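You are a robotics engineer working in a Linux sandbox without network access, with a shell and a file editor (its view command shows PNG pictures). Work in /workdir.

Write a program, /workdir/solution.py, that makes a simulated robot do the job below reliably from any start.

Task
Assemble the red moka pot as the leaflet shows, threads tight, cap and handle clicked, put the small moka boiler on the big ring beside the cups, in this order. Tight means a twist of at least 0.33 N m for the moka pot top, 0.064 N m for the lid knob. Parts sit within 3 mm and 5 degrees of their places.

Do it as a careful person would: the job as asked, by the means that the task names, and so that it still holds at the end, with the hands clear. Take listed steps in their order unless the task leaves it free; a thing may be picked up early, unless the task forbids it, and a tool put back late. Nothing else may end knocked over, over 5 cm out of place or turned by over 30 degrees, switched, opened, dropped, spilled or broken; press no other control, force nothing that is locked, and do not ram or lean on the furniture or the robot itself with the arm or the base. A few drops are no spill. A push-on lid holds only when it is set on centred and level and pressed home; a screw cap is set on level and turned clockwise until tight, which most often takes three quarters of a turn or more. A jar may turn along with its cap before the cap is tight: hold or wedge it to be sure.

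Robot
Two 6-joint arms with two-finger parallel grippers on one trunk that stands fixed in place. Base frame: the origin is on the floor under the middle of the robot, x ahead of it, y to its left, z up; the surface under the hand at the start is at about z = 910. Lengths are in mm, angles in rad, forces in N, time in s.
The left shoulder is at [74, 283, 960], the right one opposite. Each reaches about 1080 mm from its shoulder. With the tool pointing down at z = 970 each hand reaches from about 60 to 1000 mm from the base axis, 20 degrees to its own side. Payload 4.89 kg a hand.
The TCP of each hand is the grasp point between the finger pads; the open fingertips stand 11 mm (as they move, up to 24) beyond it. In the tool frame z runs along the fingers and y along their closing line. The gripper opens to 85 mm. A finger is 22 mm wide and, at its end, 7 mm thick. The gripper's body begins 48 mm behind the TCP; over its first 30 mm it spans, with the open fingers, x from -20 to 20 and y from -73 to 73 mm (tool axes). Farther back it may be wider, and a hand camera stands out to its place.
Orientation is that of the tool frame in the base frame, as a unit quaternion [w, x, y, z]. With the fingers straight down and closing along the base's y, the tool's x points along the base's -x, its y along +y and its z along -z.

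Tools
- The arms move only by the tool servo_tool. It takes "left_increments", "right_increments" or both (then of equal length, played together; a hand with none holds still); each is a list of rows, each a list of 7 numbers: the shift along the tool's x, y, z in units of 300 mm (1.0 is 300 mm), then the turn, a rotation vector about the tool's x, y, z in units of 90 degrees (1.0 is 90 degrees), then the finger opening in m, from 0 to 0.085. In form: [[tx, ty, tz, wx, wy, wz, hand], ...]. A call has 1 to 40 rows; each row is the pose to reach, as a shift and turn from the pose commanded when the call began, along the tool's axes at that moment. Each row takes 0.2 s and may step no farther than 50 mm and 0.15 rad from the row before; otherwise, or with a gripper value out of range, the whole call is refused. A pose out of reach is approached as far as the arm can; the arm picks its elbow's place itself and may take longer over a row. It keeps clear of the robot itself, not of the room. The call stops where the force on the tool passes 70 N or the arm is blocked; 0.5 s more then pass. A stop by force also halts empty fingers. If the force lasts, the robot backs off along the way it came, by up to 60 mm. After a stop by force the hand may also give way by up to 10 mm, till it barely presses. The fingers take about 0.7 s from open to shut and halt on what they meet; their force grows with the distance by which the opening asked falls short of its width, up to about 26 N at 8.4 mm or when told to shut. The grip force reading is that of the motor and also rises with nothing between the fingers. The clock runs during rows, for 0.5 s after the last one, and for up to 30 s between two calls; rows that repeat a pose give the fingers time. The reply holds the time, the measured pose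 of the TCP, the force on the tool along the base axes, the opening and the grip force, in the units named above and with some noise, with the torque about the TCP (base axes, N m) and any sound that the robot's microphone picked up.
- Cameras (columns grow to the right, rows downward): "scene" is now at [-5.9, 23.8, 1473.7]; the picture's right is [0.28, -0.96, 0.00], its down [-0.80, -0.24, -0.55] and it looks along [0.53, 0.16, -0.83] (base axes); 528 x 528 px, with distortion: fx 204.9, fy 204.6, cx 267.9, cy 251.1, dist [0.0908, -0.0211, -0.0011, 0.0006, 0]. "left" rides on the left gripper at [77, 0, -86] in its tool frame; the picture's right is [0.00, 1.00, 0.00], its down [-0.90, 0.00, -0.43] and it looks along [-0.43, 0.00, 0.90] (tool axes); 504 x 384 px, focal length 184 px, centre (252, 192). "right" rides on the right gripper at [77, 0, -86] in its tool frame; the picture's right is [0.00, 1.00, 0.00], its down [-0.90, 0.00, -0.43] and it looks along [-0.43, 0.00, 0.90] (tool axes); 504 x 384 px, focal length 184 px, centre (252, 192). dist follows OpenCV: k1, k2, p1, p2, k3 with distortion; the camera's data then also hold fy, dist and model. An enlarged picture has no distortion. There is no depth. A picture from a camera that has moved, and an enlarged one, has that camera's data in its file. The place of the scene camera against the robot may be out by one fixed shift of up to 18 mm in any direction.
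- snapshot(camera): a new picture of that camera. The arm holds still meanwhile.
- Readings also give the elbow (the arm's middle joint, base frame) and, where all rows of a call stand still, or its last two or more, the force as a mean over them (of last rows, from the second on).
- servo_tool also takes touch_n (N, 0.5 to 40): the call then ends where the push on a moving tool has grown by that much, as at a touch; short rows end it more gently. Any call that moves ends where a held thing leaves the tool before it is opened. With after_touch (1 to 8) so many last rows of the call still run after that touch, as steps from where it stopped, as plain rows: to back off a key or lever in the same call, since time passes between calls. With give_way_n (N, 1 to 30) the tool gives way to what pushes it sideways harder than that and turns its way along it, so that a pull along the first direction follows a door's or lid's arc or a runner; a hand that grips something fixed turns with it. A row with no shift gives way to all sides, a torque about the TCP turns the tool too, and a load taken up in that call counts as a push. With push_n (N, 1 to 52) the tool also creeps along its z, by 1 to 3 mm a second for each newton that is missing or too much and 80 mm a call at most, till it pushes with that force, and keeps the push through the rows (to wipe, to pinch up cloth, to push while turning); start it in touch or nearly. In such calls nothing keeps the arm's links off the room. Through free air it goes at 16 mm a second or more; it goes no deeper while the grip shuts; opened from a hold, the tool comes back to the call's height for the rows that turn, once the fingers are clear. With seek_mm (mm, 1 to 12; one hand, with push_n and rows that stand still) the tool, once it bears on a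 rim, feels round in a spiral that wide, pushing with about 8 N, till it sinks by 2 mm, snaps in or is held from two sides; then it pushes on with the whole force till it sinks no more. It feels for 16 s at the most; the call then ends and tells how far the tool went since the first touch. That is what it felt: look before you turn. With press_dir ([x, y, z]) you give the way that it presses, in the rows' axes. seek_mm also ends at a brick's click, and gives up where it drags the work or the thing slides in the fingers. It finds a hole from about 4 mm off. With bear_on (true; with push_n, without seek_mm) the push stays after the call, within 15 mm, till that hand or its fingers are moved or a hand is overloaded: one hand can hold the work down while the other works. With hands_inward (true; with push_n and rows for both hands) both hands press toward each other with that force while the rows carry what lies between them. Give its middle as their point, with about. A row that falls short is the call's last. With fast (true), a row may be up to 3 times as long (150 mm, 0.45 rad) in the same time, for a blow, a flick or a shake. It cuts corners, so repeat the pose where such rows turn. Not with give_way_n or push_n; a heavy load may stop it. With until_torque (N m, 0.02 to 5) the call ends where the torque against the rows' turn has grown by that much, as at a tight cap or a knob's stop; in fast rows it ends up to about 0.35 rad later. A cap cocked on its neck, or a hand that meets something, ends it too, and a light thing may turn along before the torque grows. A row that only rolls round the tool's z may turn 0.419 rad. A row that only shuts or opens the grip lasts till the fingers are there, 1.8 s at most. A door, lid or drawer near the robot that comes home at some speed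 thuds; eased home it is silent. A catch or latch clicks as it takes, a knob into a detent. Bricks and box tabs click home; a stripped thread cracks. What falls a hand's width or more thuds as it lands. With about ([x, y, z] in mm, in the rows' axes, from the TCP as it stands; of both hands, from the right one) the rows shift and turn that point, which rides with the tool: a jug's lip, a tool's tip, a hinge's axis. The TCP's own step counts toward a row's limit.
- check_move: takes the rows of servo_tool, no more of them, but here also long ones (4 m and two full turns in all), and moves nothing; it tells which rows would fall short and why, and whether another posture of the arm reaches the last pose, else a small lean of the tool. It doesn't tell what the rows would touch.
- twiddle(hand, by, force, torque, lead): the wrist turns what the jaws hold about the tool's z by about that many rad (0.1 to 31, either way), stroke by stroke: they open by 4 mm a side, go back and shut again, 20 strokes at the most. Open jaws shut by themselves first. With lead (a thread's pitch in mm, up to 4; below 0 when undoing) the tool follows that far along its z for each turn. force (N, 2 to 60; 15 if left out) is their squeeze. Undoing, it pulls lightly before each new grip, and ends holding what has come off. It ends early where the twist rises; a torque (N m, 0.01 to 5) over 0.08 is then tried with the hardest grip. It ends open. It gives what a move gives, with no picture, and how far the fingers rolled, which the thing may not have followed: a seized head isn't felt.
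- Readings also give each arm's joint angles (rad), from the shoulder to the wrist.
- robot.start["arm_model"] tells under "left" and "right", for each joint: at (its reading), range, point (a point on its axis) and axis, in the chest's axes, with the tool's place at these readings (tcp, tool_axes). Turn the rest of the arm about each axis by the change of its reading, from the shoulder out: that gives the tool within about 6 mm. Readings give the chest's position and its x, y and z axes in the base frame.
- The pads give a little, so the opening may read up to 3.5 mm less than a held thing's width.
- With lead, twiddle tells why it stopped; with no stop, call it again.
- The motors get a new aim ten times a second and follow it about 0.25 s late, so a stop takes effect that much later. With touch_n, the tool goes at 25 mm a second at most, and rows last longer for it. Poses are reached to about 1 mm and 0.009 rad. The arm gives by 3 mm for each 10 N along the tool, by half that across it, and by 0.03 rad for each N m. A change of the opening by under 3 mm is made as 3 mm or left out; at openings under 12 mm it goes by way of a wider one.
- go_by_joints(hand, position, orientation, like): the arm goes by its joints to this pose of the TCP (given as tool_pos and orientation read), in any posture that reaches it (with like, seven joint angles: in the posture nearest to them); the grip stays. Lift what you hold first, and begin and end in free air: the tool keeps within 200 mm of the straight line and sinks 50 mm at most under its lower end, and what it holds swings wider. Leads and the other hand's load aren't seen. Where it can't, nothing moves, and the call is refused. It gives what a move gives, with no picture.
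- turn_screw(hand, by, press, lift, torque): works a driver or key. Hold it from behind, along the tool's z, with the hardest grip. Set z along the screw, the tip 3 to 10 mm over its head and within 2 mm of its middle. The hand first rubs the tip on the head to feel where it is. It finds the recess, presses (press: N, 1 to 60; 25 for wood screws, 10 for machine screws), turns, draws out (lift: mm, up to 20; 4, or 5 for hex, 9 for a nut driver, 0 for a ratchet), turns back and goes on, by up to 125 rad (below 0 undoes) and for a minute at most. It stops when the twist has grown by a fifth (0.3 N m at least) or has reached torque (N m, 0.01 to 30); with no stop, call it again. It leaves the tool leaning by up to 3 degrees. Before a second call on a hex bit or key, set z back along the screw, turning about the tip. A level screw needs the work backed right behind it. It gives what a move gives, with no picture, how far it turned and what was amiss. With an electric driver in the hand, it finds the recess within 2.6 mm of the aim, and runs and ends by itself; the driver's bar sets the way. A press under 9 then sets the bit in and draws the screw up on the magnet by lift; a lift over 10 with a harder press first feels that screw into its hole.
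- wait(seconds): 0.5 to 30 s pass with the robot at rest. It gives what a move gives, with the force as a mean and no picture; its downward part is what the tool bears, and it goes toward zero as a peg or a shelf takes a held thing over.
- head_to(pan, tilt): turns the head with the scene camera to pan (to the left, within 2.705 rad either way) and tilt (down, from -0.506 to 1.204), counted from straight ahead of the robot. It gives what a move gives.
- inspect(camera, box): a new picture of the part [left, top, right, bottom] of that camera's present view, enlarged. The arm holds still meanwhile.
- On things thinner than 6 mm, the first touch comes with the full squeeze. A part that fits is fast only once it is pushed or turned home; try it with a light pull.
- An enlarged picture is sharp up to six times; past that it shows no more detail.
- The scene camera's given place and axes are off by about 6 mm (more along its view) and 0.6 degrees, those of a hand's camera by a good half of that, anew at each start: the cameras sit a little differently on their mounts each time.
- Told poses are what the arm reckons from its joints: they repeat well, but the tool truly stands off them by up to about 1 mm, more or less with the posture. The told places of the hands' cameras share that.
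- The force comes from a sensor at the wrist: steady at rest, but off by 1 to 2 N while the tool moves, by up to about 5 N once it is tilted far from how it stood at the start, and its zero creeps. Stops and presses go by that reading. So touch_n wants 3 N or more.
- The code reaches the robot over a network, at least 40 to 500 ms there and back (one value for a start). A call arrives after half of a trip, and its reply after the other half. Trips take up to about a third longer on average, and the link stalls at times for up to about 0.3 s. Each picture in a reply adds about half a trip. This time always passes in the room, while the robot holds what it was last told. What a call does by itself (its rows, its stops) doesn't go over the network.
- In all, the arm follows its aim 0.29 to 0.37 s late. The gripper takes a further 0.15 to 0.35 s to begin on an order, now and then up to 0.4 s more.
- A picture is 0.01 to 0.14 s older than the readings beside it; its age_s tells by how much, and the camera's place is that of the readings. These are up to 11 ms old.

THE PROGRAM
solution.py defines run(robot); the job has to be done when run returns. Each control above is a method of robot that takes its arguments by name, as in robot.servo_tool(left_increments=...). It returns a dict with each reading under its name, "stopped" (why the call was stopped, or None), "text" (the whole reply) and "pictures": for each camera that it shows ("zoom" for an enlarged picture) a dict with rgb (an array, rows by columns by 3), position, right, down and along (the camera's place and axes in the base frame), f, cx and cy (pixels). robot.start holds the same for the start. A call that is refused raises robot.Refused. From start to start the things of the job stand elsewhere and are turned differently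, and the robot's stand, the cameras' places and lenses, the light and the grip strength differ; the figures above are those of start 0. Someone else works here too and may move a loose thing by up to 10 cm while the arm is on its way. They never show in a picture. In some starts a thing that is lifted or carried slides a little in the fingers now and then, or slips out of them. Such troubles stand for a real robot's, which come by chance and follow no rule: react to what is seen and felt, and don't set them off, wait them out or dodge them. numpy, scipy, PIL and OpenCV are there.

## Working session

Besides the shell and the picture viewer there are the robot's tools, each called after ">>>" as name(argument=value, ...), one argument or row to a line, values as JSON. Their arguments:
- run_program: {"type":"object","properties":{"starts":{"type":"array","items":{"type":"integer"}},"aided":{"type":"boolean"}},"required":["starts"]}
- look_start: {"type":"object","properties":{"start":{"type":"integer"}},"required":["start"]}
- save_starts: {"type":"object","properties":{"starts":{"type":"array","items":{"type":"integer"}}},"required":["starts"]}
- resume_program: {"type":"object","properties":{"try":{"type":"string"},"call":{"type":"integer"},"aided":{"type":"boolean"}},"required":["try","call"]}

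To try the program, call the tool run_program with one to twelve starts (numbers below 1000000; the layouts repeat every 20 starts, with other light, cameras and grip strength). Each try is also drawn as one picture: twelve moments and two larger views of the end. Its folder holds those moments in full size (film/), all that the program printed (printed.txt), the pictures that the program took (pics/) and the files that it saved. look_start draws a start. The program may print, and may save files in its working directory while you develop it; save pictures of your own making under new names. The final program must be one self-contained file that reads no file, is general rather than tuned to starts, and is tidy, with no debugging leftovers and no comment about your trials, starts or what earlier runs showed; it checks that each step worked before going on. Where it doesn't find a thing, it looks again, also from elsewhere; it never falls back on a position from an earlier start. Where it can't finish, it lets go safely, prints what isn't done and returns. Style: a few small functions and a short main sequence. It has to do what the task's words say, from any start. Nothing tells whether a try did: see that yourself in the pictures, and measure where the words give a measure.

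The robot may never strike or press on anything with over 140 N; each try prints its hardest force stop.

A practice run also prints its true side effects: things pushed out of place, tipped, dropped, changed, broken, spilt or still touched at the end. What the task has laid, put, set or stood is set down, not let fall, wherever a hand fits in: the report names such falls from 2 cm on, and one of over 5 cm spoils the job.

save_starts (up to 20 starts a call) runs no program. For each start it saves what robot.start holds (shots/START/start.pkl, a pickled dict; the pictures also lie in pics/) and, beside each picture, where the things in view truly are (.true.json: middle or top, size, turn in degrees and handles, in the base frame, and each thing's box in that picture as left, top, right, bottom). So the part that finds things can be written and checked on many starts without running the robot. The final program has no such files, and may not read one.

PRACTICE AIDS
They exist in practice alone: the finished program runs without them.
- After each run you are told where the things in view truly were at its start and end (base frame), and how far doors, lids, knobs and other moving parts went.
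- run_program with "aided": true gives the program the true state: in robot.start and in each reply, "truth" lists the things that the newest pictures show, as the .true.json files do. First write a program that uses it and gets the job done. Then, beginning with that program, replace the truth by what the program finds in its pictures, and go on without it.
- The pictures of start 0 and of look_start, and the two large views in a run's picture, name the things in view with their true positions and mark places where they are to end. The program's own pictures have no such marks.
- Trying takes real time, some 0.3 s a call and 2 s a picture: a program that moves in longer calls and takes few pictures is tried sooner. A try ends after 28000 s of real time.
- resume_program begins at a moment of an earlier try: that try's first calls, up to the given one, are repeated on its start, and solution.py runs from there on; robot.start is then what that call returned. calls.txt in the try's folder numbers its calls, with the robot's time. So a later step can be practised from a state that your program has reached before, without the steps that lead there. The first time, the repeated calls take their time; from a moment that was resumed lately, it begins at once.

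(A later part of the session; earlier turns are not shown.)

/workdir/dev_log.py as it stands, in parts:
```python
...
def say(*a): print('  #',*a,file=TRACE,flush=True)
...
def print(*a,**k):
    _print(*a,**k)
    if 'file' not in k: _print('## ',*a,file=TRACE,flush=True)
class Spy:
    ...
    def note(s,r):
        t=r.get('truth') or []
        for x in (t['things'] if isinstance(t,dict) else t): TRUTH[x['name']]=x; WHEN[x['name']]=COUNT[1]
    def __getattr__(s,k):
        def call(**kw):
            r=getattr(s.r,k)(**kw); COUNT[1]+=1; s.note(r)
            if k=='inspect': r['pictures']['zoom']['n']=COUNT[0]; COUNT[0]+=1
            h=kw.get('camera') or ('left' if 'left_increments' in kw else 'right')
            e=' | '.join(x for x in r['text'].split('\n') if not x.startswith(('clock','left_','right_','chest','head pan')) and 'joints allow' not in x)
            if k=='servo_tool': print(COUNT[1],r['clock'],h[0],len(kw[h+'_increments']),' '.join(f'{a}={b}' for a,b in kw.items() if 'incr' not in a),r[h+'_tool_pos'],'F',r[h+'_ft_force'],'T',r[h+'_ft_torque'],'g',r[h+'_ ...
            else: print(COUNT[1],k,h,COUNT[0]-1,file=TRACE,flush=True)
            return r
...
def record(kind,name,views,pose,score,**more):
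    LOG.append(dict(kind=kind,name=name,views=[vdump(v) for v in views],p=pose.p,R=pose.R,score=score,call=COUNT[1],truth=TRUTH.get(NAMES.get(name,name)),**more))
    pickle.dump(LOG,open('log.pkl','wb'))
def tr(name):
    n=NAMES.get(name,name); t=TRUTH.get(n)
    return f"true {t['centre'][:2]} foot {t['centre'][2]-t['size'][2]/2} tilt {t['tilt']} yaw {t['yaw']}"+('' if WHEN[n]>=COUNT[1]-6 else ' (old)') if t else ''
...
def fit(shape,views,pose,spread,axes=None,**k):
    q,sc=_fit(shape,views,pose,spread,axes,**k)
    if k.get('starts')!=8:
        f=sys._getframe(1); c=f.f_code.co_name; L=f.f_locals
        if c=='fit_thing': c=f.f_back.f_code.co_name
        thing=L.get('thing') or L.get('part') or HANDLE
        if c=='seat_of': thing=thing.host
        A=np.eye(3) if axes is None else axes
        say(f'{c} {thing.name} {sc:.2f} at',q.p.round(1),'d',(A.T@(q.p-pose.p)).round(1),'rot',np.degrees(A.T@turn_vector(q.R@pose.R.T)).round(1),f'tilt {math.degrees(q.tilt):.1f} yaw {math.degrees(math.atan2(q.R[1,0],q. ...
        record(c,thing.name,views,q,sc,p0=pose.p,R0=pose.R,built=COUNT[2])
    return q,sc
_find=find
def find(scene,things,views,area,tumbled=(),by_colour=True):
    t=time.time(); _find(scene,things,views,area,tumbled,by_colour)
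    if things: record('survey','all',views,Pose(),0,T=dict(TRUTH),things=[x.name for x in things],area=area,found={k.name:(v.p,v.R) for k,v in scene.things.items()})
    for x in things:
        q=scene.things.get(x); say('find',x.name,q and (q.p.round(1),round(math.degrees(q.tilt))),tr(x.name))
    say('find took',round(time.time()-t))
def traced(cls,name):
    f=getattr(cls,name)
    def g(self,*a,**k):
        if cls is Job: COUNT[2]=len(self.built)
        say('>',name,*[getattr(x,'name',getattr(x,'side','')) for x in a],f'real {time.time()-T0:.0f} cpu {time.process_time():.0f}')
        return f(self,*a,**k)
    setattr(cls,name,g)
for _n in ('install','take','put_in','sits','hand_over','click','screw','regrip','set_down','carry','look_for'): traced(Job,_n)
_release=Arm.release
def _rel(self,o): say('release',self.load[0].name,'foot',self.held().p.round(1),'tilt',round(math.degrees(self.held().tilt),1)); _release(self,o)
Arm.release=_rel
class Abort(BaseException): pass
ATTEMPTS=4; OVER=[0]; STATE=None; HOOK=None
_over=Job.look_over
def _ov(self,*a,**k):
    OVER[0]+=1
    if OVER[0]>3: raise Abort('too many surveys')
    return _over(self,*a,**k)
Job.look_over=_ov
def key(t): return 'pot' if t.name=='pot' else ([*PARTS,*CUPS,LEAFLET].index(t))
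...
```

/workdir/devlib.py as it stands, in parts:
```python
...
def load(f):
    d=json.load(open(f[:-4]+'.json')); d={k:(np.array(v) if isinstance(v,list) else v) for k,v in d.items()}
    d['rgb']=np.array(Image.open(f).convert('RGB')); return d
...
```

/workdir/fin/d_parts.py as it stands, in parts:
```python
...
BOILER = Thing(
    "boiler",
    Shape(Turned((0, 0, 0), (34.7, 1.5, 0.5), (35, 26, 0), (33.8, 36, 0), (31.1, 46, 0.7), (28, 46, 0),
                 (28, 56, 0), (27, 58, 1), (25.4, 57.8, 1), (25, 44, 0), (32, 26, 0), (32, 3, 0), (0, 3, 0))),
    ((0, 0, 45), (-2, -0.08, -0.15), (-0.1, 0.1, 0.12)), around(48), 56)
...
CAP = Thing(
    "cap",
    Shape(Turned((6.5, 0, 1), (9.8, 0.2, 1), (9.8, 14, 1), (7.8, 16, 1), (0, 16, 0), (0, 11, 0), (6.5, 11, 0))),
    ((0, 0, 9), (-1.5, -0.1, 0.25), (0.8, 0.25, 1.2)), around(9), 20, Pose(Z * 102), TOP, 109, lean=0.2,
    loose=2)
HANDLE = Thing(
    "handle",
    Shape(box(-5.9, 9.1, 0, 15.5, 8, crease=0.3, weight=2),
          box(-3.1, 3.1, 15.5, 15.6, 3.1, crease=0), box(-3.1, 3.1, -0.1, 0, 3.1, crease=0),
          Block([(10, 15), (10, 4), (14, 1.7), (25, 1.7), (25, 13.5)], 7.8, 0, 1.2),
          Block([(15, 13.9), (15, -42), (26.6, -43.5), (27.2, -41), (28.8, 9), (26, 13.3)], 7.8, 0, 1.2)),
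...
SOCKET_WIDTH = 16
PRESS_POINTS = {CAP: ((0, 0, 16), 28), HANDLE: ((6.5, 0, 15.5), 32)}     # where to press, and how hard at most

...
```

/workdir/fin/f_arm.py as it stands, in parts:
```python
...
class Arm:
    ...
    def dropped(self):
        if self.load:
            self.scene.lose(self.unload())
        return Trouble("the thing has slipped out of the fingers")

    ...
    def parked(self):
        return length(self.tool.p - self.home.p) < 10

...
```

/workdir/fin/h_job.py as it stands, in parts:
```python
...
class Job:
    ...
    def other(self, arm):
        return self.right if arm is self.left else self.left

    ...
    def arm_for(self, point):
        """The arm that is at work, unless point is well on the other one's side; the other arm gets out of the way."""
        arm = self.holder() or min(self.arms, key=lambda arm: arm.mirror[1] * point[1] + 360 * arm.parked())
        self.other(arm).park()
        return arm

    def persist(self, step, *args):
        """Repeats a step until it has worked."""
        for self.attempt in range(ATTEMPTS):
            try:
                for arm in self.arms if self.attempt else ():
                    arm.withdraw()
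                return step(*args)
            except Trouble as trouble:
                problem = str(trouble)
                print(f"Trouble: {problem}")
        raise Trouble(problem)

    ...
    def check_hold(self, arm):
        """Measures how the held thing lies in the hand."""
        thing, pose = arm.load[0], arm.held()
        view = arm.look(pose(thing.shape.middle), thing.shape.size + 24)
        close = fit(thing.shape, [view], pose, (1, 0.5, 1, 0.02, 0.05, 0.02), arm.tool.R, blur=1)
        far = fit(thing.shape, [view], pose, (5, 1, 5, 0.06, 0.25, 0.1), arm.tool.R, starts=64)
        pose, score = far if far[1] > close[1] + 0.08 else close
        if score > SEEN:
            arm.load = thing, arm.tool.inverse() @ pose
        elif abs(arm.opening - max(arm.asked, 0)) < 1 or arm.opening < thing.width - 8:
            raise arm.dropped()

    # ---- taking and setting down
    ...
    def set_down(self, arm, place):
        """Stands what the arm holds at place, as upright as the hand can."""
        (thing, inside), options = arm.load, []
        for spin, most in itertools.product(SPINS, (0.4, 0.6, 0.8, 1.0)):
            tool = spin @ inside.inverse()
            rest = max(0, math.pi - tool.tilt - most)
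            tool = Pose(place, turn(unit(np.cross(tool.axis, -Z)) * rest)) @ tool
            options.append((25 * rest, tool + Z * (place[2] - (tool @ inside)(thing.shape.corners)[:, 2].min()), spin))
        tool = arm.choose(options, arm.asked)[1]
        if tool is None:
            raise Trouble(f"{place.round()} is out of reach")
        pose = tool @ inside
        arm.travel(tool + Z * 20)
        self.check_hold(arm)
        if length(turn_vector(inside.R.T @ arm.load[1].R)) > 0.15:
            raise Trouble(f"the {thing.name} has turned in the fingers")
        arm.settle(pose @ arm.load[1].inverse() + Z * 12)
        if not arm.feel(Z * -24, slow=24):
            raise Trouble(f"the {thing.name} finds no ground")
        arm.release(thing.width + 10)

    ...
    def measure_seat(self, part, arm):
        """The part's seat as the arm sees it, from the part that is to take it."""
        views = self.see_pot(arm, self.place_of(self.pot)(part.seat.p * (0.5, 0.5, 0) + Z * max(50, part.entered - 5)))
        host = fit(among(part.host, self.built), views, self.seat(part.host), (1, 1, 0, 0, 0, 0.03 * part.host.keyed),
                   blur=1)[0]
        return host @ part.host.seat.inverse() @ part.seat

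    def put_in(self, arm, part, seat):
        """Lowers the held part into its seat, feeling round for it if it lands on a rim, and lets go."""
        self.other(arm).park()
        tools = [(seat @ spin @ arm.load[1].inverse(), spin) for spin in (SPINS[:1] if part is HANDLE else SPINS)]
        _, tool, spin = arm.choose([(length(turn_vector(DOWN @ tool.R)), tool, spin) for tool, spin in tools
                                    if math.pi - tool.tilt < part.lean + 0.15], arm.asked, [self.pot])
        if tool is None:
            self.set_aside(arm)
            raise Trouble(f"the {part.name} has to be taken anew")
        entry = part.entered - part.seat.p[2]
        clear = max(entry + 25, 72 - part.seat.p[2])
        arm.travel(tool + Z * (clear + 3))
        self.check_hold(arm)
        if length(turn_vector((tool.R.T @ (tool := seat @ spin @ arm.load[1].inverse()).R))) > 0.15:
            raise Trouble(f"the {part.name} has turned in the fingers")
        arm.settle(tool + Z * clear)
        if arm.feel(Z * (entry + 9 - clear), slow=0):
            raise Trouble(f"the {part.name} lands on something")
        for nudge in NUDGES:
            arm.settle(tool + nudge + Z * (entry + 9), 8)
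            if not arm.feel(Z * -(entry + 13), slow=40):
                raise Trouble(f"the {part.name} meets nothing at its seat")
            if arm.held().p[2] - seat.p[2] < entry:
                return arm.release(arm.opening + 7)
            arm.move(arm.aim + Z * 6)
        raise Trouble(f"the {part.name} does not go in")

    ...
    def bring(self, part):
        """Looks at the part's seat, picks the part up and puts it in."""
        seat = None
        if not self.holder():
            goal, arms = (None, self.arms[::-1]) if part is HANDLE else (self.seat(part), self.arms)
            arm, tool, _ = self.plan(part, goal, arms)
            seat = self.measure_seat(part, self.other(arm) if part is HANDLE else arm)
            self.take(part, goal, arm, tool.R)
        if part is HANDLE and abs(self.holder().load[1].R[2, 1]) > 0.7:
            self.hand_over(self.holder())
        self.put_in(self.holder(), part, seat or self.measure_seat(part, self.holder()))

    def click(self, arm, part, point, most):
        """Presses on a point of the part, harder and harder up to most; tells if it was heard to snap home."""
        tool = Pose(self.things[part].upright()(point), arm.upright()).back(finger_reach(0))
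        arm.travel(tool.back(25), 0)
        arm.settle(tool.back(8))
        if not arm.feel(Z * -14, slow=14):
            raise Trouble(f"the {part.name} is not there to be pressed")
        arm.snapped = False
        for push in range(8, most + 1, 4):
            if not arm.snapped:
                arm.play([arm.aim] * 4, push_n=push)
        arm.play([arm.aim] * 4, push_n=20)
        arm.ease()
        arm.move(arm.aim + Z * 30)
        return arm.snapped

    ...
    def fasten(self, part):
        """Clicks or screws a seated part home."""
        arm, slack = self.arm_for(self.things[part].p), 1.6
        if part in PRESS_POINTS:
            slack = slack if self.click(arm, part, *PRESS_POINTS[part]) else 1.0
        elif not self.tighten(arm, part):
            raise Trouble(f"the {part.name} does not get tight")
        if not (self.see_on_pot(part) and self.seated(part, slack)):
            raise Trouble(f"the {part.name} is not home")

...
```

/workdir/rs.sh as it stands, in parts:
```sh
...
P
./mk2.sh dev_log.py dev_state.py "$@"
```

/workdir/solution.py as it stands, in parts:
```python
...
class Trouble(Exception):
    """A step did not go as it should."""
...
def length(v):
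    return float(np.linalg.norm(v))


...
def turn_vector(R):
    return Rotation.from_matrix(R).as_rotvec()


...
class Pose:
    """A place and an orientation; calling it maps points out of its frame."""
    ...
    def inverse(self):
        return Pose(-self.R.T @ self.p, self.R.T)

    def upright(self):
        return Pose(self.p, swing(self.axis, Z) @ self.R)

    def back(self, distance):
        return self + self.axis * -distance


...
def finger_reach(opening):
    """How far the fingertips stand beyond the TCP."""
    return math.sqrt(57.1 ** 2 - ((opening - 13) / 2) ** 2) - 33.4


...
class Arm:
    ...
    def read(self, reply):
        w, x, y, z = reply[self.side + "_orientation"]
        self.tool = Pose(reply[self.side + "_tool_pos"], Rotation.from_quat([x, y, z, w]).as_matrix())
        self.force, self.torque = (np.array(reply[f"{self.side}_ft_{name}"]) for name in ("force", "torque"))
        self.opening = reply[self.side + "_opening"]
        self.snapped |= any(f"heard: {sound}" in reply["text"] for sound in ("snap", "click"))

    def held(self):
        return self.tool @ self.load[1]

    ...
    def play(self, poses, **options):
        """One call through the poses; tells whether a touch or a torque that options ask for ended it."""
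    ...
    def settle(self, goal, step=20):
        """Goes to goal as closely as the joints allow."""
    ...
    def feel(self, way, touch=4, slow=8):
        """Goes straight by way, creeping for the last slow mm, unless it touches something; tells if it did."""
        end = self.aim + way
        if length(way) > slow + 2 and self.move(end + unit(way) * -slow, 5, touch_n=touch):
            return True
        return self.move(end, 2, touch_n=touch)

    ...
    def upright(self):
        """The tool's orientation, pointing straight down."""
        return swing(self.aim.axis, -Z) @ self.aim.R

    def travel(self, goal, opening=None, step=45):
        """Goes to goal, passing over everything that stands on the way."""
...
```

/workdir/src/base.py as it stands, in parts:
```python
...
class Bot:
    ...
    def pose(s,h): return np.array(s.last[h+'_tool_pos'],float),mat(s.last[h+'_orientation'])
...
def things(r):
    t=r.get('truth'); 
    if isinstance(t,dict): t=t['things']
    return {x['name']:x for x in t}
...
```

```bash
cd /workdir; python3 - <<'E'
def sub(f,a,b):
    s=open(f).read(); assert s.count(a)==1,(f,a,s.count(a)); open(f,'w').write(s.replace(a,b))
f='fin/h_job.py'
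sub(f,"min(self.arms, key=lambda arm: arm.mirror[1] * point[1] + 360 * arm.parked())","min(self.arms, key=lambda arm: length((point - arm.base)[:2]) + 150 * arm.parked())")
sub(f,"for arm in self.arms if self.attempt else ():","for arm in sorted(self.arms, key=lambda arm: bool(arm.load)) if self.attempt else ():")
sub(f,'''        elif abs(arm.opening - max(arm.asked, 0)) < 1 or arm.opening < thing.width - 8:
            raise arm.dropped()
''','''        elif arm.opening < arm.asked + 1:
            raise arm.dropped()

    def hover(self, arm, pose, height):
        """Carries the held thing to height above pose; gives the tool's pose that brings it to pose."""
        thing, inside = arm.load
        arm.travel(pose @ inside.inverse() + Z * (height + 5))
        self.check_hold(arm)
        if length(turn_vector(inside.R.T @ arm.load[1].R)) > 0.15:
            raise Trouble(f"the {thing.name} has turned in the fingers")
        tool = pose @ arm.load[1].inverse()
        arm.settle(tool + Z * height)
        return tool
''')
sub(f,'''        pose = tool @ inside
        arm.travel(tool + Z * 20)
        self.check_hold(arm)
        if length(turn_vector(inside.R.T @ arm.load[1].R)) > 0.15:
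            raise Trouble(f"the {thing.name} has turned in the fingers")
        arm.settle(pose @ arm.load[1].inverse() + Z * 12)
        if not arm.feel(Z * -24, slow=24):
''','''        self.hover(arm, tool @ inside, 14)
        if not arm.feel(Z * -26, slow=20):
''')
sub(f,'''        arm.travel(tool + Z * (clear + 3))
        self.check_hold(arm)
        if length(turn_vector((tool.R.T @ (tool := seat @ spin @ arm.load[1].inverse()).R))) > 0.15:
            raise Trouble(f"the {part.name} has turned in the fingers")
        arm.settle(tool + Z * clear)
''','''        tool = self.hover(arm, seat @ spin, clear)
''')
sub(f,'''            seat = self.measure_seat(part, self.other(arm) if part is HANDLE else arm)
''','''            if length((self.things[part].p - self.seat(BOILER).p)[:2]) > 45:
                seat = self.measure_seat(part, self.other(arm) if part is HANDLE else arm)
''')
sub(f,'''    def click(self, arm, part, point, most):
        """Presses on a point of the part, harder and harder up to most; tells if it was heard to snap home."""
        tool = Pose(self.things[part].upright()(point), arm.upright()).back(finger_reach(0))
''','''    def click(self, arm, part):
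        """Presses on the part, harder and harder, with the closed fingers; tells if it was heard to snap home."""
        tool = Pose(self.things[part].upright()(PRESS_POINTS[part]), arm.upright()).back(finger_reach(0))
''')
sub(f,'''        for push in range(8, most + 1, 4):
            if not arm.snapped:
                arm.play([arm.aim] * 4, push_n=push)
        arm.play([arm.aim] * 4, push_n=20)
''','''        for push in 8, 14, 19, 24, 29:
            arm.play([arm.aim] * 4, push_n=push)
''')
sub(f,"slack = slack if self.click(arm, part, *PRESS_POINTS[part]) else 1.0","slack = slack if self.click(arm, part) else 1.0")
sub('fin/d_parts.py',"{CAP: ((0, 0, 16), 28), HANDLE: ((6.5, 0, 15.5), 32)}     # where to press, and how hard at most","{CAP: (0, 0, 16), HANDLE: (6.5, 0, 15.5)}")
f='dev_log.py'
sub(f,"            if c=='fit_thing'" if False else "        if c=='seat_of': thing=thing.host","        if c=='measure_seat': thing=thing.host")
s=open(f).read()
a=s.index("_find=find"); b=s.index("def traced")
s=s[:a]+'''_find=find
def find(scene,things,views):
    t=time.time(); _find(scene,things,views)
    record('survey','all',views,Pose(),0,T=dict(TRUTH),things=[x.name for x in things],found={k.name:(v.p,v.R) for k,v in scene.things.items()})
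    for x in things:
        q=scene.things.get(x); say('find',x.name,q and (q.p.round(1),round(math.degrees(q.tilt))),tr(x.name))
    say('find took',round(time.time()-t))
_cand=candidates
def candidates(scene,thing,views,area,by_colour):
    t=time.time(); c=_cand(scene,thing,views,area,by_colour)
    record('cand',thing.name,views,Pose(),0,area=area)
    say('candidates',thing.name,[(q.p.round(),round(math.degrees(q.tilt))) for q in c],tr(thing.name),'took',round(time.time()-t)); return c
_drop=Arm.dropped
def _dr(self):
    if self.load: print('slip',self.load[0].name,self.held().p.round(),'fake' if FAKE.pop('now',0) else 'REAL')
    return _drop(self)
Arm.dropped=_dr
FAKE={}; SLIPS={}
_travel=Arm.travel
def _tv(self,goal,*a,**k):
    if self.load and self.load[0].name in SLIPS and length((goal.p-self.aim.p)[:2])>30:
        FAKE['at']=SLIPS.pop(self.load[0].name)
    try: _travel(self,goal,*a,**k)
    finally: FAKE.pop('at',0)
Arm.travel=_tv
'''+s[b:]
s=s.replace("('install','take','put_in','sits','hand_over','click','screw','regrip','set_down','carry','look_for')","('install','take','put_in','see_on_pot','see_on_counter','measure_seat','hand_over','click','screw','regrip','set_down','carry','look_for')")
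s=s.replace("            r=getattr(s.r,k)(**kw); COUNT[1]+=1; s.note(r)\n","""            fake=None
            if k=='servo_tool' and 'at' in FAKE:
                key,rows=next(iter(kw.items()))
                if np.abs(np.array(rows)[:,:3]@np.array(CUR[0].aim.R).T)[:,:2].max()>0.05:
                    n=min(len(rows)-1,int(FAKE.pop('at')*len(rows))); rows=[list(x) for x in rows[:n+3]]
                    for x in rows[n:]: x[6]=min(0.085,x[6]+0.026)
                    kw[key]=rows; fake=FAKE['now']=1
            r=getattr(s.r,k)(**kw); COUNT[1]+=1; s.note(r)
            if fake: r['stopped']='the held thing left the tool'
""").replace("    if self.load and self.load[0].name in SLIPS","    CUR[:]=[self]\n    if self.load and self.load[0].name in SLIPS").replace("FAKE={}; SLIPS={}","FAKE={}; SLIPS={}; CUR=[]")
s=s.replace("ATTEMPTS=4;","ATTEMPTS=6;").replace("if OVER[0]>3","if OVER[0]>2")
open(f,'w').write(s)
E
./mk2.sh dev_log.py; awk 'length>120' fin/*.py; python3 -m pyflakes solution.py 2>/dev/null | head
```

```text
        return np.r_[tool(hand_points(opening)), links - 55 * Z, (links[:, None] + 50 * circle(6) - 30 * Z).reshape(-1, 3)]
```

>>> run_program(
  starts=[4,5,6,8],
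  aided=true,
)

```text
start 4: the program ran to its end; ended at 1084 s after 661 calls; force stops 2, the hardest at 97 N; side effects: none; picture: runs/038_start4/film.png
truly, at the start (base frame, mm): small moka boiler middle [472.0, 23.0, 939.0], turned -25.0 degrees; moka pot funnel middle [578.0, 391.0, 927.0], turned 104.0 degrees; sieve insert middle [360.0, 8.0, 918.0], turned 163.0 degrees; coffee pad middle [555.0, 271.0, 924.0], turned 51.0 degrees; rubber gasket middle [427.0, 286.0, 929.0], turned -85.0 degrees; filter disc middle [435.0, 187.0, 928.0], turned -85.0 degrees; moka pot lid middle [587.0, -249.0, 924.0], turned 155.0 degrees; moka pot top middle [485.0, -86.0, 955.0], turned -169.0 degrees; splash cap middle [323.0, -109.0, 920.0], turned -82.0 degrees; moka pot handle middle [383.0, -201.0, 926.0], turned -92.0 degrees; lid knob middle [376.0, -64.0, 920.0], turned -12.0 degrees; big ring beside the cups top [745.0, -295.0, 912.0], turned -90.0 degrees; short beech board middle [435.0, -217.0, 914.0], turned -92.0 degrees; long beech board middle [476.0, 240.0, 924.0], turned -85.0 degrees; espresso cup middle [645.0, -20.0, 938.0], turned 150.0 degrees; saucer middle [680.0, 160.0, 918.0], turned -90.0 degrees
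truly, at the end (base frame, mm): small moka boiler middle [745.0, -294.0, 941.0], turned -165.0 degrees; moka pot funnel middle [746.0, -296.0, 946.0], turned -89.0 degrees; sieve insert middle [746.0, -296.0, 960.0], turned 51.0 degrees; coffee pad middle [745.0, -297.0, 961.0], turned -87.0 degrees; rubber gasket middle [746.0, -297.0, 972.0], turned 133.0 degrees; filter disc middle [746.0, -296.0, 974.0], turned 178.0 degrees; moka pot lid middle [745.0, -296.0, 1045.0], turned 158.0 degrees; moka pot top middle [743.0, -299.0, 999.0], turned -135.0 degrees; splash cap middle [746.0, -296.0, 1022.0], turned 15.0 degrees; moka pot handle middle [708.0, -333.0, 1004.0], turned -135.0 degrees; lid knob middle [745.0, -296.0, 1058.0], turned -83.0 degrees; big ring beside the cups top [745.0, -295.0, 912.0], turned -90.0 degrees; moka pot leaflet middle [367.0, -639.0, 1043.0], turned -98.0 degrees
truly, parts that move: espresso maker lid turns from 0 (shut) to 108 (open) degrees: -0 at the start, -0 to -0 on the way, -0 at the end; swing-top jar lid turns from 0 (shut) to 192 (open) degrees: 192 at the start, 192 to 192 on the way, 192 at the end; rear left ring knob turns from 0 (shut) to 285 (open) degrees: 0 at the start, 0 to 0 on the way, 0 at the end; front left ring knob turns from 0 (shut) to 285 (open) degrees: 0 at the start, 0 to 0 on the way, 0 at the end; kitchen scale tare button slides from 0 (shut) to 2 (open) mm: -0 at the start, -0 to -0 on the way, -0 at the end; pantry cupboard drawer slides from 0 (shut) to 475 (open) mm: 0 at the start, 0 to 0 on the way, 0 at the end; oven mode dial turns from 0 (shut) to 270 (open) degrees: 0 at the start, 0 to 0 on the way, 0 at the end; top cutlery unit drawer slides from 0 (shut) to 475 (open) mm: 0 at the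 start, 0 to 0 on the way, 0 at the end
Trouble: the cap has to be taken anew
Trouble: stopped in row 8 (right hand): the force on the tool passed its limit at 97 N (the readings are from after the stop); the commanded pose is now the measured one
Trouble: stopped in row 8 (right hand): the force on the tool passed its limit at 79 N (the readings are from after the stop); the commanded pose is now the measured one
The moka pot is assembled and stands on the ring.
real 1476 cpu 357

start 5: the program ran to its end; ended at 735 s after 468 calls; force stops 0; side effects: espresso cup was pushed out of place; pot top is still touched; picture: runs/038_start5/film.png
truly, at the start (base frame, mm): small moka boiler middle [415.0, 10.0, 939.0], turned -165.0 degrees; moka pot funnel middle [507.0, 121.0, 936.0], turned 11.0 degrees; sieve insert middle [401.0, 115.0, 918.0], turned 29.0 degrees; coffee pad middle [311.0, 64.0, 916.0], turned 49.0 degrees; rubber gasket middle [355.0, 349.0, 929.0], turned -95.0 degrees; filter disc middle [345.0, 250.0, 928.0], turned -95.0 degrees; moka pot lid middle [537.0, -219.0, 924.0], turned 15.0 degrees; moka pot top middle [403.0, -236.0, 958.0], turned 18.0 degrees; splash cap middle [370.0, -67.0, 926.0], turned -158.0 degrees; moka pot handle middle [337.0, -161.0, 926.0], turned -90.0 degrees; lid knob middle [313.0, -27.0, 920.0], turned 154.0 degrees; big ring beside the cups top [695.0, -245.0, 912.0], turned -90.0 degrees; long beech board middle [395.0, 295.0, 924.0], turned -95.0 degrees; saucer middle [630.0, 210.0, 918.0], turned -90.0 degrees; short beech board middle [390.0, -175.0, 914.0], turned -90.0 degrees; saucer middle [650.0, 350.0, 918.0], turned -90.0 degrees
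truly, at the end (base frame, mm): small moka boiler middle [609.0, 75.0, 993.0], turned -158.0 degrees; moka pot funnel middle [610.0, 72.0, 997.0], turned 17.0 degrees; sieve insert middle [613.0, 71.0, 1012.0], turned -84.0 degrees; coffee pad middle [614.0, 70.0, 1013.0], turned 85.0 degrees; rubber gasket middle [615.0, 72.0, 1024.0], turned -88.0 degrees; filter disc middle [615.0, 71.0, 1026.0], turned -91.0 degrees; moka pot lid middle [537.0, -219.0, 924.0], turned 15.0 degrees; moka pot top middle [615.0, 70.0, 1051.0], turned -168.0 degrees; splash cap middle [370.0, -67.0, 926.0], turned -158.0 degrees; moka pot handle middle [337.0, -161.0, 926.0], turned -90.0 degrees; lid knob middle [313.0, -27.0, 920.0], turned 154.0 degrees; big ring beside the cups top [695.0, -245.0, 912.0], turned -90.0 degrees; espresso cup middle [700.0, 20.0, 938.0], turned 110.0 degrees; espresso cup middle [533.0, 101.0, 938.0], turned -102.0 degrees; teaspoon middle [680.0, 125.0, 917.0], turned 5.0 degrees; saucer middle [630.0, 210.0, 918.0], turned -90.0 degrees
truly, parts that move: kitchen scale tare button slides from 0 (shut) to 2 (open) mm: -0 at the start, -0 to -0 on the way, -0 at the end; espresso maker lid turns from 0 (shut) to 108 (open) degrees: -0 at the start, -0 to -0 on the way, -0 at the end; swing-top jar lid turns from 0 (shut) to 192 (open) degrees: 192 at the start, 192 to 192 on the way, 192 at the end; front left ring knob turns from 0 (shut) to 285 (open) degrees: 0 at the start, 0 to 0 on the way, 0 at the end; rear left ring knob turns from 0 (shut) to 285 (open) degrees: 0 at the start, 0 to 0 on the way, 0 at the end; swing-top jar clasp turns from 0 (shut) to 75 (open) degrees: 33 at the start, 33 to 33 on the way, 33 at the end; top cutlery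 unit drawer slides from 0 (shut) to 475 (open) mm: 0 at the start, 0 to 0 on the way, 0 at the end; oven mode dial turns from 0 (shut) to 270 (open) degrees: 0 at the start, 0 to 0 on the way, 0 at the end
slip sieve [411.  46. 998.] REAL
Trouble: the thing has slipped out of the fingers
Trouble: the top is not home
Trouble: the pot is not where it was seen
Trouble: the left arm cannot look at [ 930. -235.  953.]
abort too many surveys
real 1139 cpu 197

start 6: the program ran to its end; ended at 884 s after 539 calls; force stops 0; side effects: none; picture: runs/038_start6/film.png
truly, at the start (base frame, mm): small moka boiler middle [498.0, 85.0, 939.0], turned -84.0 degrees; moka pot funnel middle [563.0, 314.0, 944.0], turned 90.0 degrees; sieve insert middle [548.0, 170.0, 918.0], turned -141.0 degrees; coffee pad middle [464.0, 169.0, 916.0], turned 121.0 degrees; rubber gasket middle [429.0, 410.0, 929.0], turned -87.0 degrees; filter disc middle [434.0, 310.0, 928.0], turned -87.0 degrees; moka pot lid middle [532.0, -177.0, 927.0], turned -119.0 degrees; moka pot top middle [521.0, -15.0, 955.0], turned 38.0 degrees; splash cap middle [428.0, 26.0, 918.0], turned -14.0 degrees; moka pot handle middle [375.0, -91.0, 926.0], turned -97.0 degrees; lid knob middle [341.0, 93.0, 920.0], turned 46.0 degrees; big ring beside the cups top [745.0, -195.0, 912.0], turned -90.0 degrees; short beech board middle [425.0, -112.0, 914.0], turned -97.0 degrees; long beech board middle [476.0, 362.0, 924.0], turned -87.0 degrees; moka pot leaflet middle [447.0, -472.0, 1043.0], turned -98.0 degrees; saucer middle [680.0, 260.0, 918.0], turned -90.0 degrees
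truly, at the end (base frame, mm): small moka boiler middle [501.0, 82.0, 939.0], turned -73.0 degrees; moka pot funnel middle [503.0, 82.0, 944.0], turned -21.0 degrees; sieve insert middle [503.0, 81.0, 958.0], turned -89.0 degrees; coffee pad middle [503.0, 82.0, 959.0], turned -180.0 degrees; rubber gasket middle [503.0, 81.0, 970.0], turned 55.0 degrees; filter disc middle [503.0, 81.0, 972.0], turned -161.0 degrees; moka pot lid middle [532.0, -177.0, 927.0], turned -119.0 degrees; moka pot top middle [499.0, 82.0, 997.0], turned 180.0 degrees; splash cap middle [503.0, 82.0, 1022.0], turned -75.0 degrees; moka pot handle middle [375.0, -91.0, 926.0], turned -97.0 degrees; lid knob middle [341.0, 93.0, 920.0], turned 46.0 degrees; big ring beside the cups top [745.0, -195.0, 912.0], turned -90.0 degrees; moka pot leaflet middle [447.0, -472.0, 1043.0], turned -98.0 degrees; long beech board middle [476.0, 362.0, 924.0], turned -87.0 degrees; kitchen scale tare button middle [664.0, 535.0, 929.0], slid to -0.0 (shut 0.0, open 2.0)
truly, parts that move: kitchen scale tare button slides from 0 (shut) to 2 (open) mm: -0 at the start, -0 to -0 on the way, -0 at the end; espresso maker lid turns from 0 (shut) to 108 (open) degrees: -0 at the start, -0 to -0 on the way, -0 at the end; swing-top jar lid turns from 0 (shut) to 192 (open) degrees: 192 at the start, 192 to 192 on the way, 192 at the end; timer dial turns from 0 (shut) to 300 (open) degrees: 0 at the start, 0 to 0 on the way, 0 at the end; top cutlery unit drawer slides from 0 (shut) to 475 (open) mm: 0 at the start, 0 to 0 on the way, 0 at the end; pantry cupboard drawer slides from 0 (shut) to 475 (open) mm: 0 at the start, 0 to 0 on the way, 0 at the end; oven mode dial turns from 0 (shut) to 270 (open)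 degrees: 0 at the start, 0 to 0 on the way, 0 at the end
slip funnel [562. 313. 930.] REAL
Trouble: the thing has slipped out of the fingers
slip gasket [429. 409. 941.] REAL
Trouble: the thing has slipped out of the fingers
Trouble: the fingers do not close on the thing as they should
Trouble: the cap is not home
Trouble: the cap is not home
Trouble: the cap is not home
Trouble: the cap is not home
Trouble: the cap is not home
Trouble: the cap is not home
Not done: fitting the cap, fitting the handle, fitting the lid, fitting the knob, standing the pot on the ring
real 1110 cpu 185

start 8: the program ran to its end; ended at 1130 s after 599 calls; force stops 0; side effects: none; picture: runs/038_start8/film.png
truly, at the start (base frame, mm): small moka boiler middle [502.0, -25.0, 939.0], turned 13.0 degrees; moka pot funnel middle [528.0, 277.0, 944.0], turned -116.0 degrees; sieve insert middle [525.0, 442.0, 918.0], turned 176.0 degrees; coffee pad middle [611.0, 79.0, 916.0], turned 3.0 degrees; rubber gasket middle [445.0, 275.0, 929.0], turned -90.0 degrees; filter disc middle [445.0, 175.0, 928.0], turned -90.0 degrees; moka pot lid middle [627.0, -320.0, 924.0], turned -109.0 degrees; moka pot top middle [607.0, -165.0, 955.0], turned -122.0 degrees; splash cap middle [403.0, -5.0, 918.0], turned 17.0 degrees; moka pot handle middle [439.0, -212.0, 926.0], turned -89.0 degrees; lid knob middle [367.0, -265.0, 920.0], turned 78.0 degrees; big ring beside the cups top [795.0, -295.0, 912.0], turned -90.0 degrees; short beech board middle [492.0, -225.0, 914.0], turned -89.0 degrees; long beech board middle [490.0, 225.0, 924.0], turned -90.0 degrees; moka pot leaflet middle [497.0, -618.0, 1043.0], turned -98.0 degrees; oven mode dial middle [375.0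, -330.0, 802.0], turned to 0.0 degrees (shut 0.0, open 270.0)
truly, at the end (base frame, mm): small moka boiler middle [793.0, -295.0, 941.0], turned -111.0 degrees; moka pot funnel middle [796.0, -296.0, 946.0], turned 119.0 degrees; sieve insert middle [795.0, -297.0, 960.0], turned -24.0 degrees; coffee pad middle [795.0, -296.0, 961.0], turned -45.0 degrees; rubber gasket middle [795.0, -296.0, 972.0], turned 146.0 degrees; filter disc middle [795.0, -296.0, 974.0], turned -141.0 degrees; moka pot lid middle [795.0, -295.0, 1045.0], turned -75.0 degrees; moka pot top middle [794.0, -300.0, 999.0], turned -105.0 degrees; splash cap middle [795.0, -295.0, 1022.0], turned 108.0 degrees; moka pot handle middle [782.0, -346.0, 1004.0], turned -105.0 degrees; lid knob middle [795.0, -295.0, 1058.0], turned 113.0 degrees; big ring beside the cups top [795.0, -295.0, 912.0], turned -90.0 degrees; moka pot leaflet middle [501.0, -631.0, 1043.0], turned -100.0 degrees
truly, parts that move: oven mode dial turns from 0 (shut) to 270 (open) degrees: 0 at the start, 0 to 0 on the way, 0 at the end; swing-top jar lid turns from 0 (shut) to 192 (open) degrees: 192 at the start, 192 to 192 on the way, 192 at the end; rear left ring knob turns from 0 (shut) to 285 (open) degrees: 0 at the start, 0 to 0 on the way, 0 at the end; espresso maker lid turns from 0 (shut) to 108 (open) degrees: -0 at the start, -0 to -0 on the way, -0 at the end; kitchen scale tare button slides from 0 (shut) to 2 (open) mm: -0 at the start, -0 to -0 on the way, -0 at the end; top cutlery unit drawer slides from 0 (shut) to 475 (open) mm: 0 at the start, 0 to 0 on the way, 0 at the end; pantry cupboard drawer slides from 0 (shut) to 475 (open) mm: 0 at the start, 0 to 0 on the way, 0 at the end
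The moka pot is assembled and stands on the ring.
real 1378 cpu 207
```

```bash
cd /workdir; cl(){ sed 's/; the commanded pose.*//; s/(the readings.*//' | cut -c1-${1:-200}; }; echo S4; grep -B9 -A3 "passed its limit" runs/038_start4/trace.txt | cl | head -36; echo S5; grep -B32 -A2 "top is not home" runs/038_start5/trace.txt | cl 190
```

```text
S4
410 651.6 l 2  [511.4, -54.4, 1104.0] F [0.2, 0.4, 0.2] T [-0.07, 0.05, 0.01] g 0.0 34.4 J6 0.611 
411 inspect left 102
412 653.7 l 6  [510.1, 100.9, 1103.6] F [0.1, 0.1, -0.2] T [-0.02, 0.01, 0.01] g 0.0 34.2 J6 0.379 
413 inspect left 103
  # fit_anyhow pot 0.46 at [475.2  25.9 909.8] d [ 0.5 -0.   0. ] rot [ 0. -0.  0.] tilt 0.2 yaw -172 true [476.0, 27.0] foot 910.0 tilt 0 yaw 152.0
  # fit_anyhow pot 0.48 at [475.1  26.1 909.7] d [-0.1  0.2 -0. ] rot [0.1 0.  0.4] tilt 0.2 yaw -178 true [476.0, 27.0] foot 910.0 tilt 0 yaw 152.0
  # measure_seat top 0.53 at [474.9  25.8 956.7] d [-0.2 -0.3  0. ] rot [-0. -0. -0.] tilt 0.0 yaw -178 true [471.0, 25.0] foot 956.5 tilt 0 yaw -178.0
  # > take handle  right  real 1054 cpu 309
414 659.4 l 16  [418.8, 559.6, 1300.2] F [0.0, 0.1, 0.5] T [-0.01, 0.0, 0.0] g 0.0 34.8 J6 -0.721 
415 661.7 r 15  [490.4, -473.1, 1200.0] F [-0.3, -0.7, 1.2] T [0.05, -0.04, -0.01] g 26.7 1.1 J6 -0.408 stops so far: 1, the hardest at 97 N | stopped in row 8 (right hand): the force on the tool pass
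##  Trouble: stopped in row 8 (right hand): the force on the tool passed its limit at 97 N 
  # > install handle real 1059 cpu 309
  # > measure_seat handle left real 1059 cpu 309
416 663.9 r 7  [523.1, -640.9, 1298.9] F [-0.3, 0.5, 0.4] T [-0.06, -0.05, 0.0] g 25.2 0.0 J6 -0.719 stops so far: 1, the hardest at 97 N
417 668.0 l 16  [512.7, 102.8, 1102.7] F [-0.2, 0.6, 0.1] T [-0.09, -0.01, 0.01] g 0.0 34.6 J6 0.374 stops so far: 1, the hardest at 97 N
418 inspect left 104
419 670.1 l 6  [511.2, -52.0, 1102.7] F [0.0, 0.8, -0.1] T [-0.12, 0.02, 0.02] g 0.0 34.5 J6 0.607 stops so far: 1, the hardest at 97 N
420 inspect left 105
  # fit_anyhow pot 0.51 at [475.3  25.9 909.6] d [ 0.2 -0.2 -0.1] rot [-0.1 -0.2 -0. ] tilt 0.3 yaw -178 true [476.0, 27.0] foot 910.0 tilt 0 yaw 152.0
  # fit_anyhow pot 0.51 at [475.2  25.9 909.6] d [-0.1 -0.  -0. ] rot [-0.   0.1  0. ] tilt 0.2 yaw -178 true [476.0, 27.0] foot 910.0 tilt 0 yaw 152.0
  # measure_seat top 0.55 at [474.6  25.9 956.6] d [-0.5 -0.   0. ] rot [-0.  -0.  -0.1] tilt 0.0 yaw -178 true [471.0, 25.0] foot 956.5 tilt 0 yaw -178.0
  # > take handle  right  real 1066 cpu 311
421 676.6 l 20  [417.5, 559.5, 1301.0] F [0.1, 0.1, -0.1] T [-0.01, 0.04, 0.01] g 0.0 34.5 J6 -0.723 stops so far: 1, the hardest at 97 N
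422 678.9 r 15  [489.9, -480.8, 1199.7] F [-1.9, 0.2, 5.3] T [0.26, 0.06, 0.04] g 25.6 0.4 J6 -0.438 stops so far: 2, the hardest at 97 N | stopped in row 8 (right hand): the force on the tool passed 
##  Trouble: stopped in row 8 (right hand): the force on the tool passed its limit at 79 N 
  # > install handle real 1071 cpu 311
  # > measure_seat handle left real 1071 cpu 311
423 681.1 r 7  [519.0, -641.7, 1299.9] F [-0.4, 0.5, 0.2] T [-0.06, -0.06, -0.01] g 25.2 0.0 J6 -0.723 stops so far: 2, the hardest at 97 N
S5
340 528.5 r 5  [418.6, 6.3, 1002.2] F [0.6, -1.2, 9.0] T [0.24, -0.12, 0.04] g 70.3 32.2 J6 2.925 
341 529.6 r 2  [418.4, 6.2, 1002.3] F [2.0, 0.2, 3.3] T [0.23, -0.15, -0.04] g 70.3 32.7 J6 2.929 
342 531.5 r 1  [417.9, 5.5, 1001.1] F [0.2, 0.2, 0.3] T [-0.04, 0.04, 0.03] g 77.3 0.1 J6 2.929 
343 533.5 r 6  [417.5, 5.7, 1066.2] F [0.0, 0.1, 0.3] T [-0.02, 0.01, 0.03] g 77.3 0.0 J6 2.929 
  # > regrip right top real 743 cpu 164
344 534.6 r 2  [417.5, 5.4, 1072.6] F [-0.2, -0.4, 0.0] T [0.04, -0.01, 0.01] g 77.3 0.0 J6 2.929 
345 536.1 r 4  [418.8, 5.9, 1066.7] F [-0.1, -0.1, 0.1] T [0.01, 0.01, 0.03] g 77.3 0.1 J6 2.929 
346 538.4 r 8  [418.9, 6.3, 1066.8] F [0.5, 0.1, 0.4] T [-0.02, 0.08, 0.02] g 77.3 0.1 J6 -0.22 
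347 539.5 r 2  [419.0, 6.2, 1060.9] F [0.3, -0.5, 0.3] T [0.08, 0.04, 0.0] g 77.3 0.1 J6 -0.215 
348 541.0 r 4 touch_n=4 [418.7, 6.3, 1043.0] F [-0.1, -0.1, 0.8] T [0.02, 0.0, 0.03] g 77.3 0.0 J6 -0.215 
349 542.5 r 4 touch_n=4 [418.4, 6.0, 1035.3] F [0.1, -0.5, 0.4] T [0.06, 0.02, 0.02] g 77.3 0.0 J6 -0.215 
350 543.9 r 1  [418.4, 6.0, 1035.3] F [0.2, -0.5, 0.4] T [0.08, 0.03, 0.01] g 72.5 0.0 J6 -0.215 
351 545.8 r 6 touch_n=5 [418.6, 6.4, 1005.4] F [-0.2, 0.4, 0.6] T [-0.05, 0.0, 0.04] g 72.5 0.0 J6 -0.215 
352 547.4 r 8 touch_n=5 [418.6, 6.3, 1000.8] F [0.0, -0.5, 1.2] T [0.02, 0.05, 0.03] g 72.9 1.5 J6 -0.215 stopped in row 5 (right hand): the force on the tool changed by as much as was asked
353 548.7 r 1  [418.4, 6.4, 1001.9] F [-0.1, -0.6, 3.6] T [0.02, 0.01, 0.03] g 71.2 26.3 J6 -0.215 
354 550.4 r 5 push_n=46 [418.9, 7.3, 1001.9] F [-4.2, -3.0, 45.4] T [0.02, 0.48, 0.45] g 71.2 26.6 J6 -0.131 
355 552.1 r 5 push_n=46 [419.5, 7.8, 1001.9] F [-2.9, -0.1, 45.1] T [-0.01, 0.24, 0.53] g 71.2 26.6 J6 -0.033 
356 553.8 r 5  [419.4, 7.4, 1002.0] F [0.7, 3.3, 11.2] T [0.17, 0.01, 0.08] g 71.2 27.3 J6 -0.017 
357 555.6 r 2  [418.9, 6.7, 1002.3] F [0.1, 1.7, 3.2] T [0.08, 0.05, 0.0] g 70.8 32.8 J6 -0.016 
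358 560.1 r 19  [419.1, 5.7, 1003.7] F [-0.8, -0.5, 7.7] T [-0.06, 0.08, -0.11] g 69.3 27.1 J6 -2.51 
  # release top foot [418.9   6.2 958.1] tilt 0.1
359 561.2 r 2  [419.1, 5.7, 1003.7] F [0.5, 0.3, 0.2] T [-0.02, 0.04, -0.01] g 68.9 27.3 J6 -2.512 
360 562.9 r 1  [419.1, 5.7, 1003.7] F [0.0, 0.2, -0.2] T [-0.02, 0.02, 0.02] g 76.9 0.0 J6 -2.512 
361 564.8 r 6  [418.9, 6.2, 1068.1] F [0.1, 0.1, -0.7] T [-0.01, 0.03, 0.01] g 76.9 0.1 J6 -2.512 
  # > see_on_pot top real 790 cpu 164
362 566.0 r 2  [419.1, 6.1, 1074.3] F [-0.2, -0.7, 0.1] T [0.11, -0.02, 0.01] g 76.9 0.1 J6 -2.512 
363 571.6 r 24  [471.9, -70.4, 1107.0] F [-0.3, 0.0, 0.5] T [0.0, -0.02, 0.02] g 76.9 0.1 J6 0.457 
364 inspect right 96
365 573.6 r 6  [472.6, 84.5, 1106.4] F [0.1, -0.1, 0.1] T [-0.01, 0.02, 0.02] g 76.9 0.0 J6 0.681 
366 inspect right 97
  # fit_on_pot top 0.52 at [420.6   5.2 955.4] d [ 4.4 -1.6 -3.2] rot [-0.  -0.2 -0. ] tilt 0.2 yaw -0 true [416.0, 6.0] foot 956.5 tilt 0 yaw 179.0
  # fit_on_pot top 0.53 at [420.5   5.2 955.5] d [-0.1  0.   0. ] rot [ 0.   0.  -0.8] tilt 0.1 yaw 179 true [416.0, 6.0] foot 956.5 tilt 0 yaw 179.0
##  Trouble: the top is not home
367 576.4 r 5  [472.4, 84.2, 1151.5] F [-0.1, -0.1, 0.7] T [0.01, -0.01, 0.01] g 76.9 0.1 J6 0.681 
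  # > install top real 801 cpu 165
```

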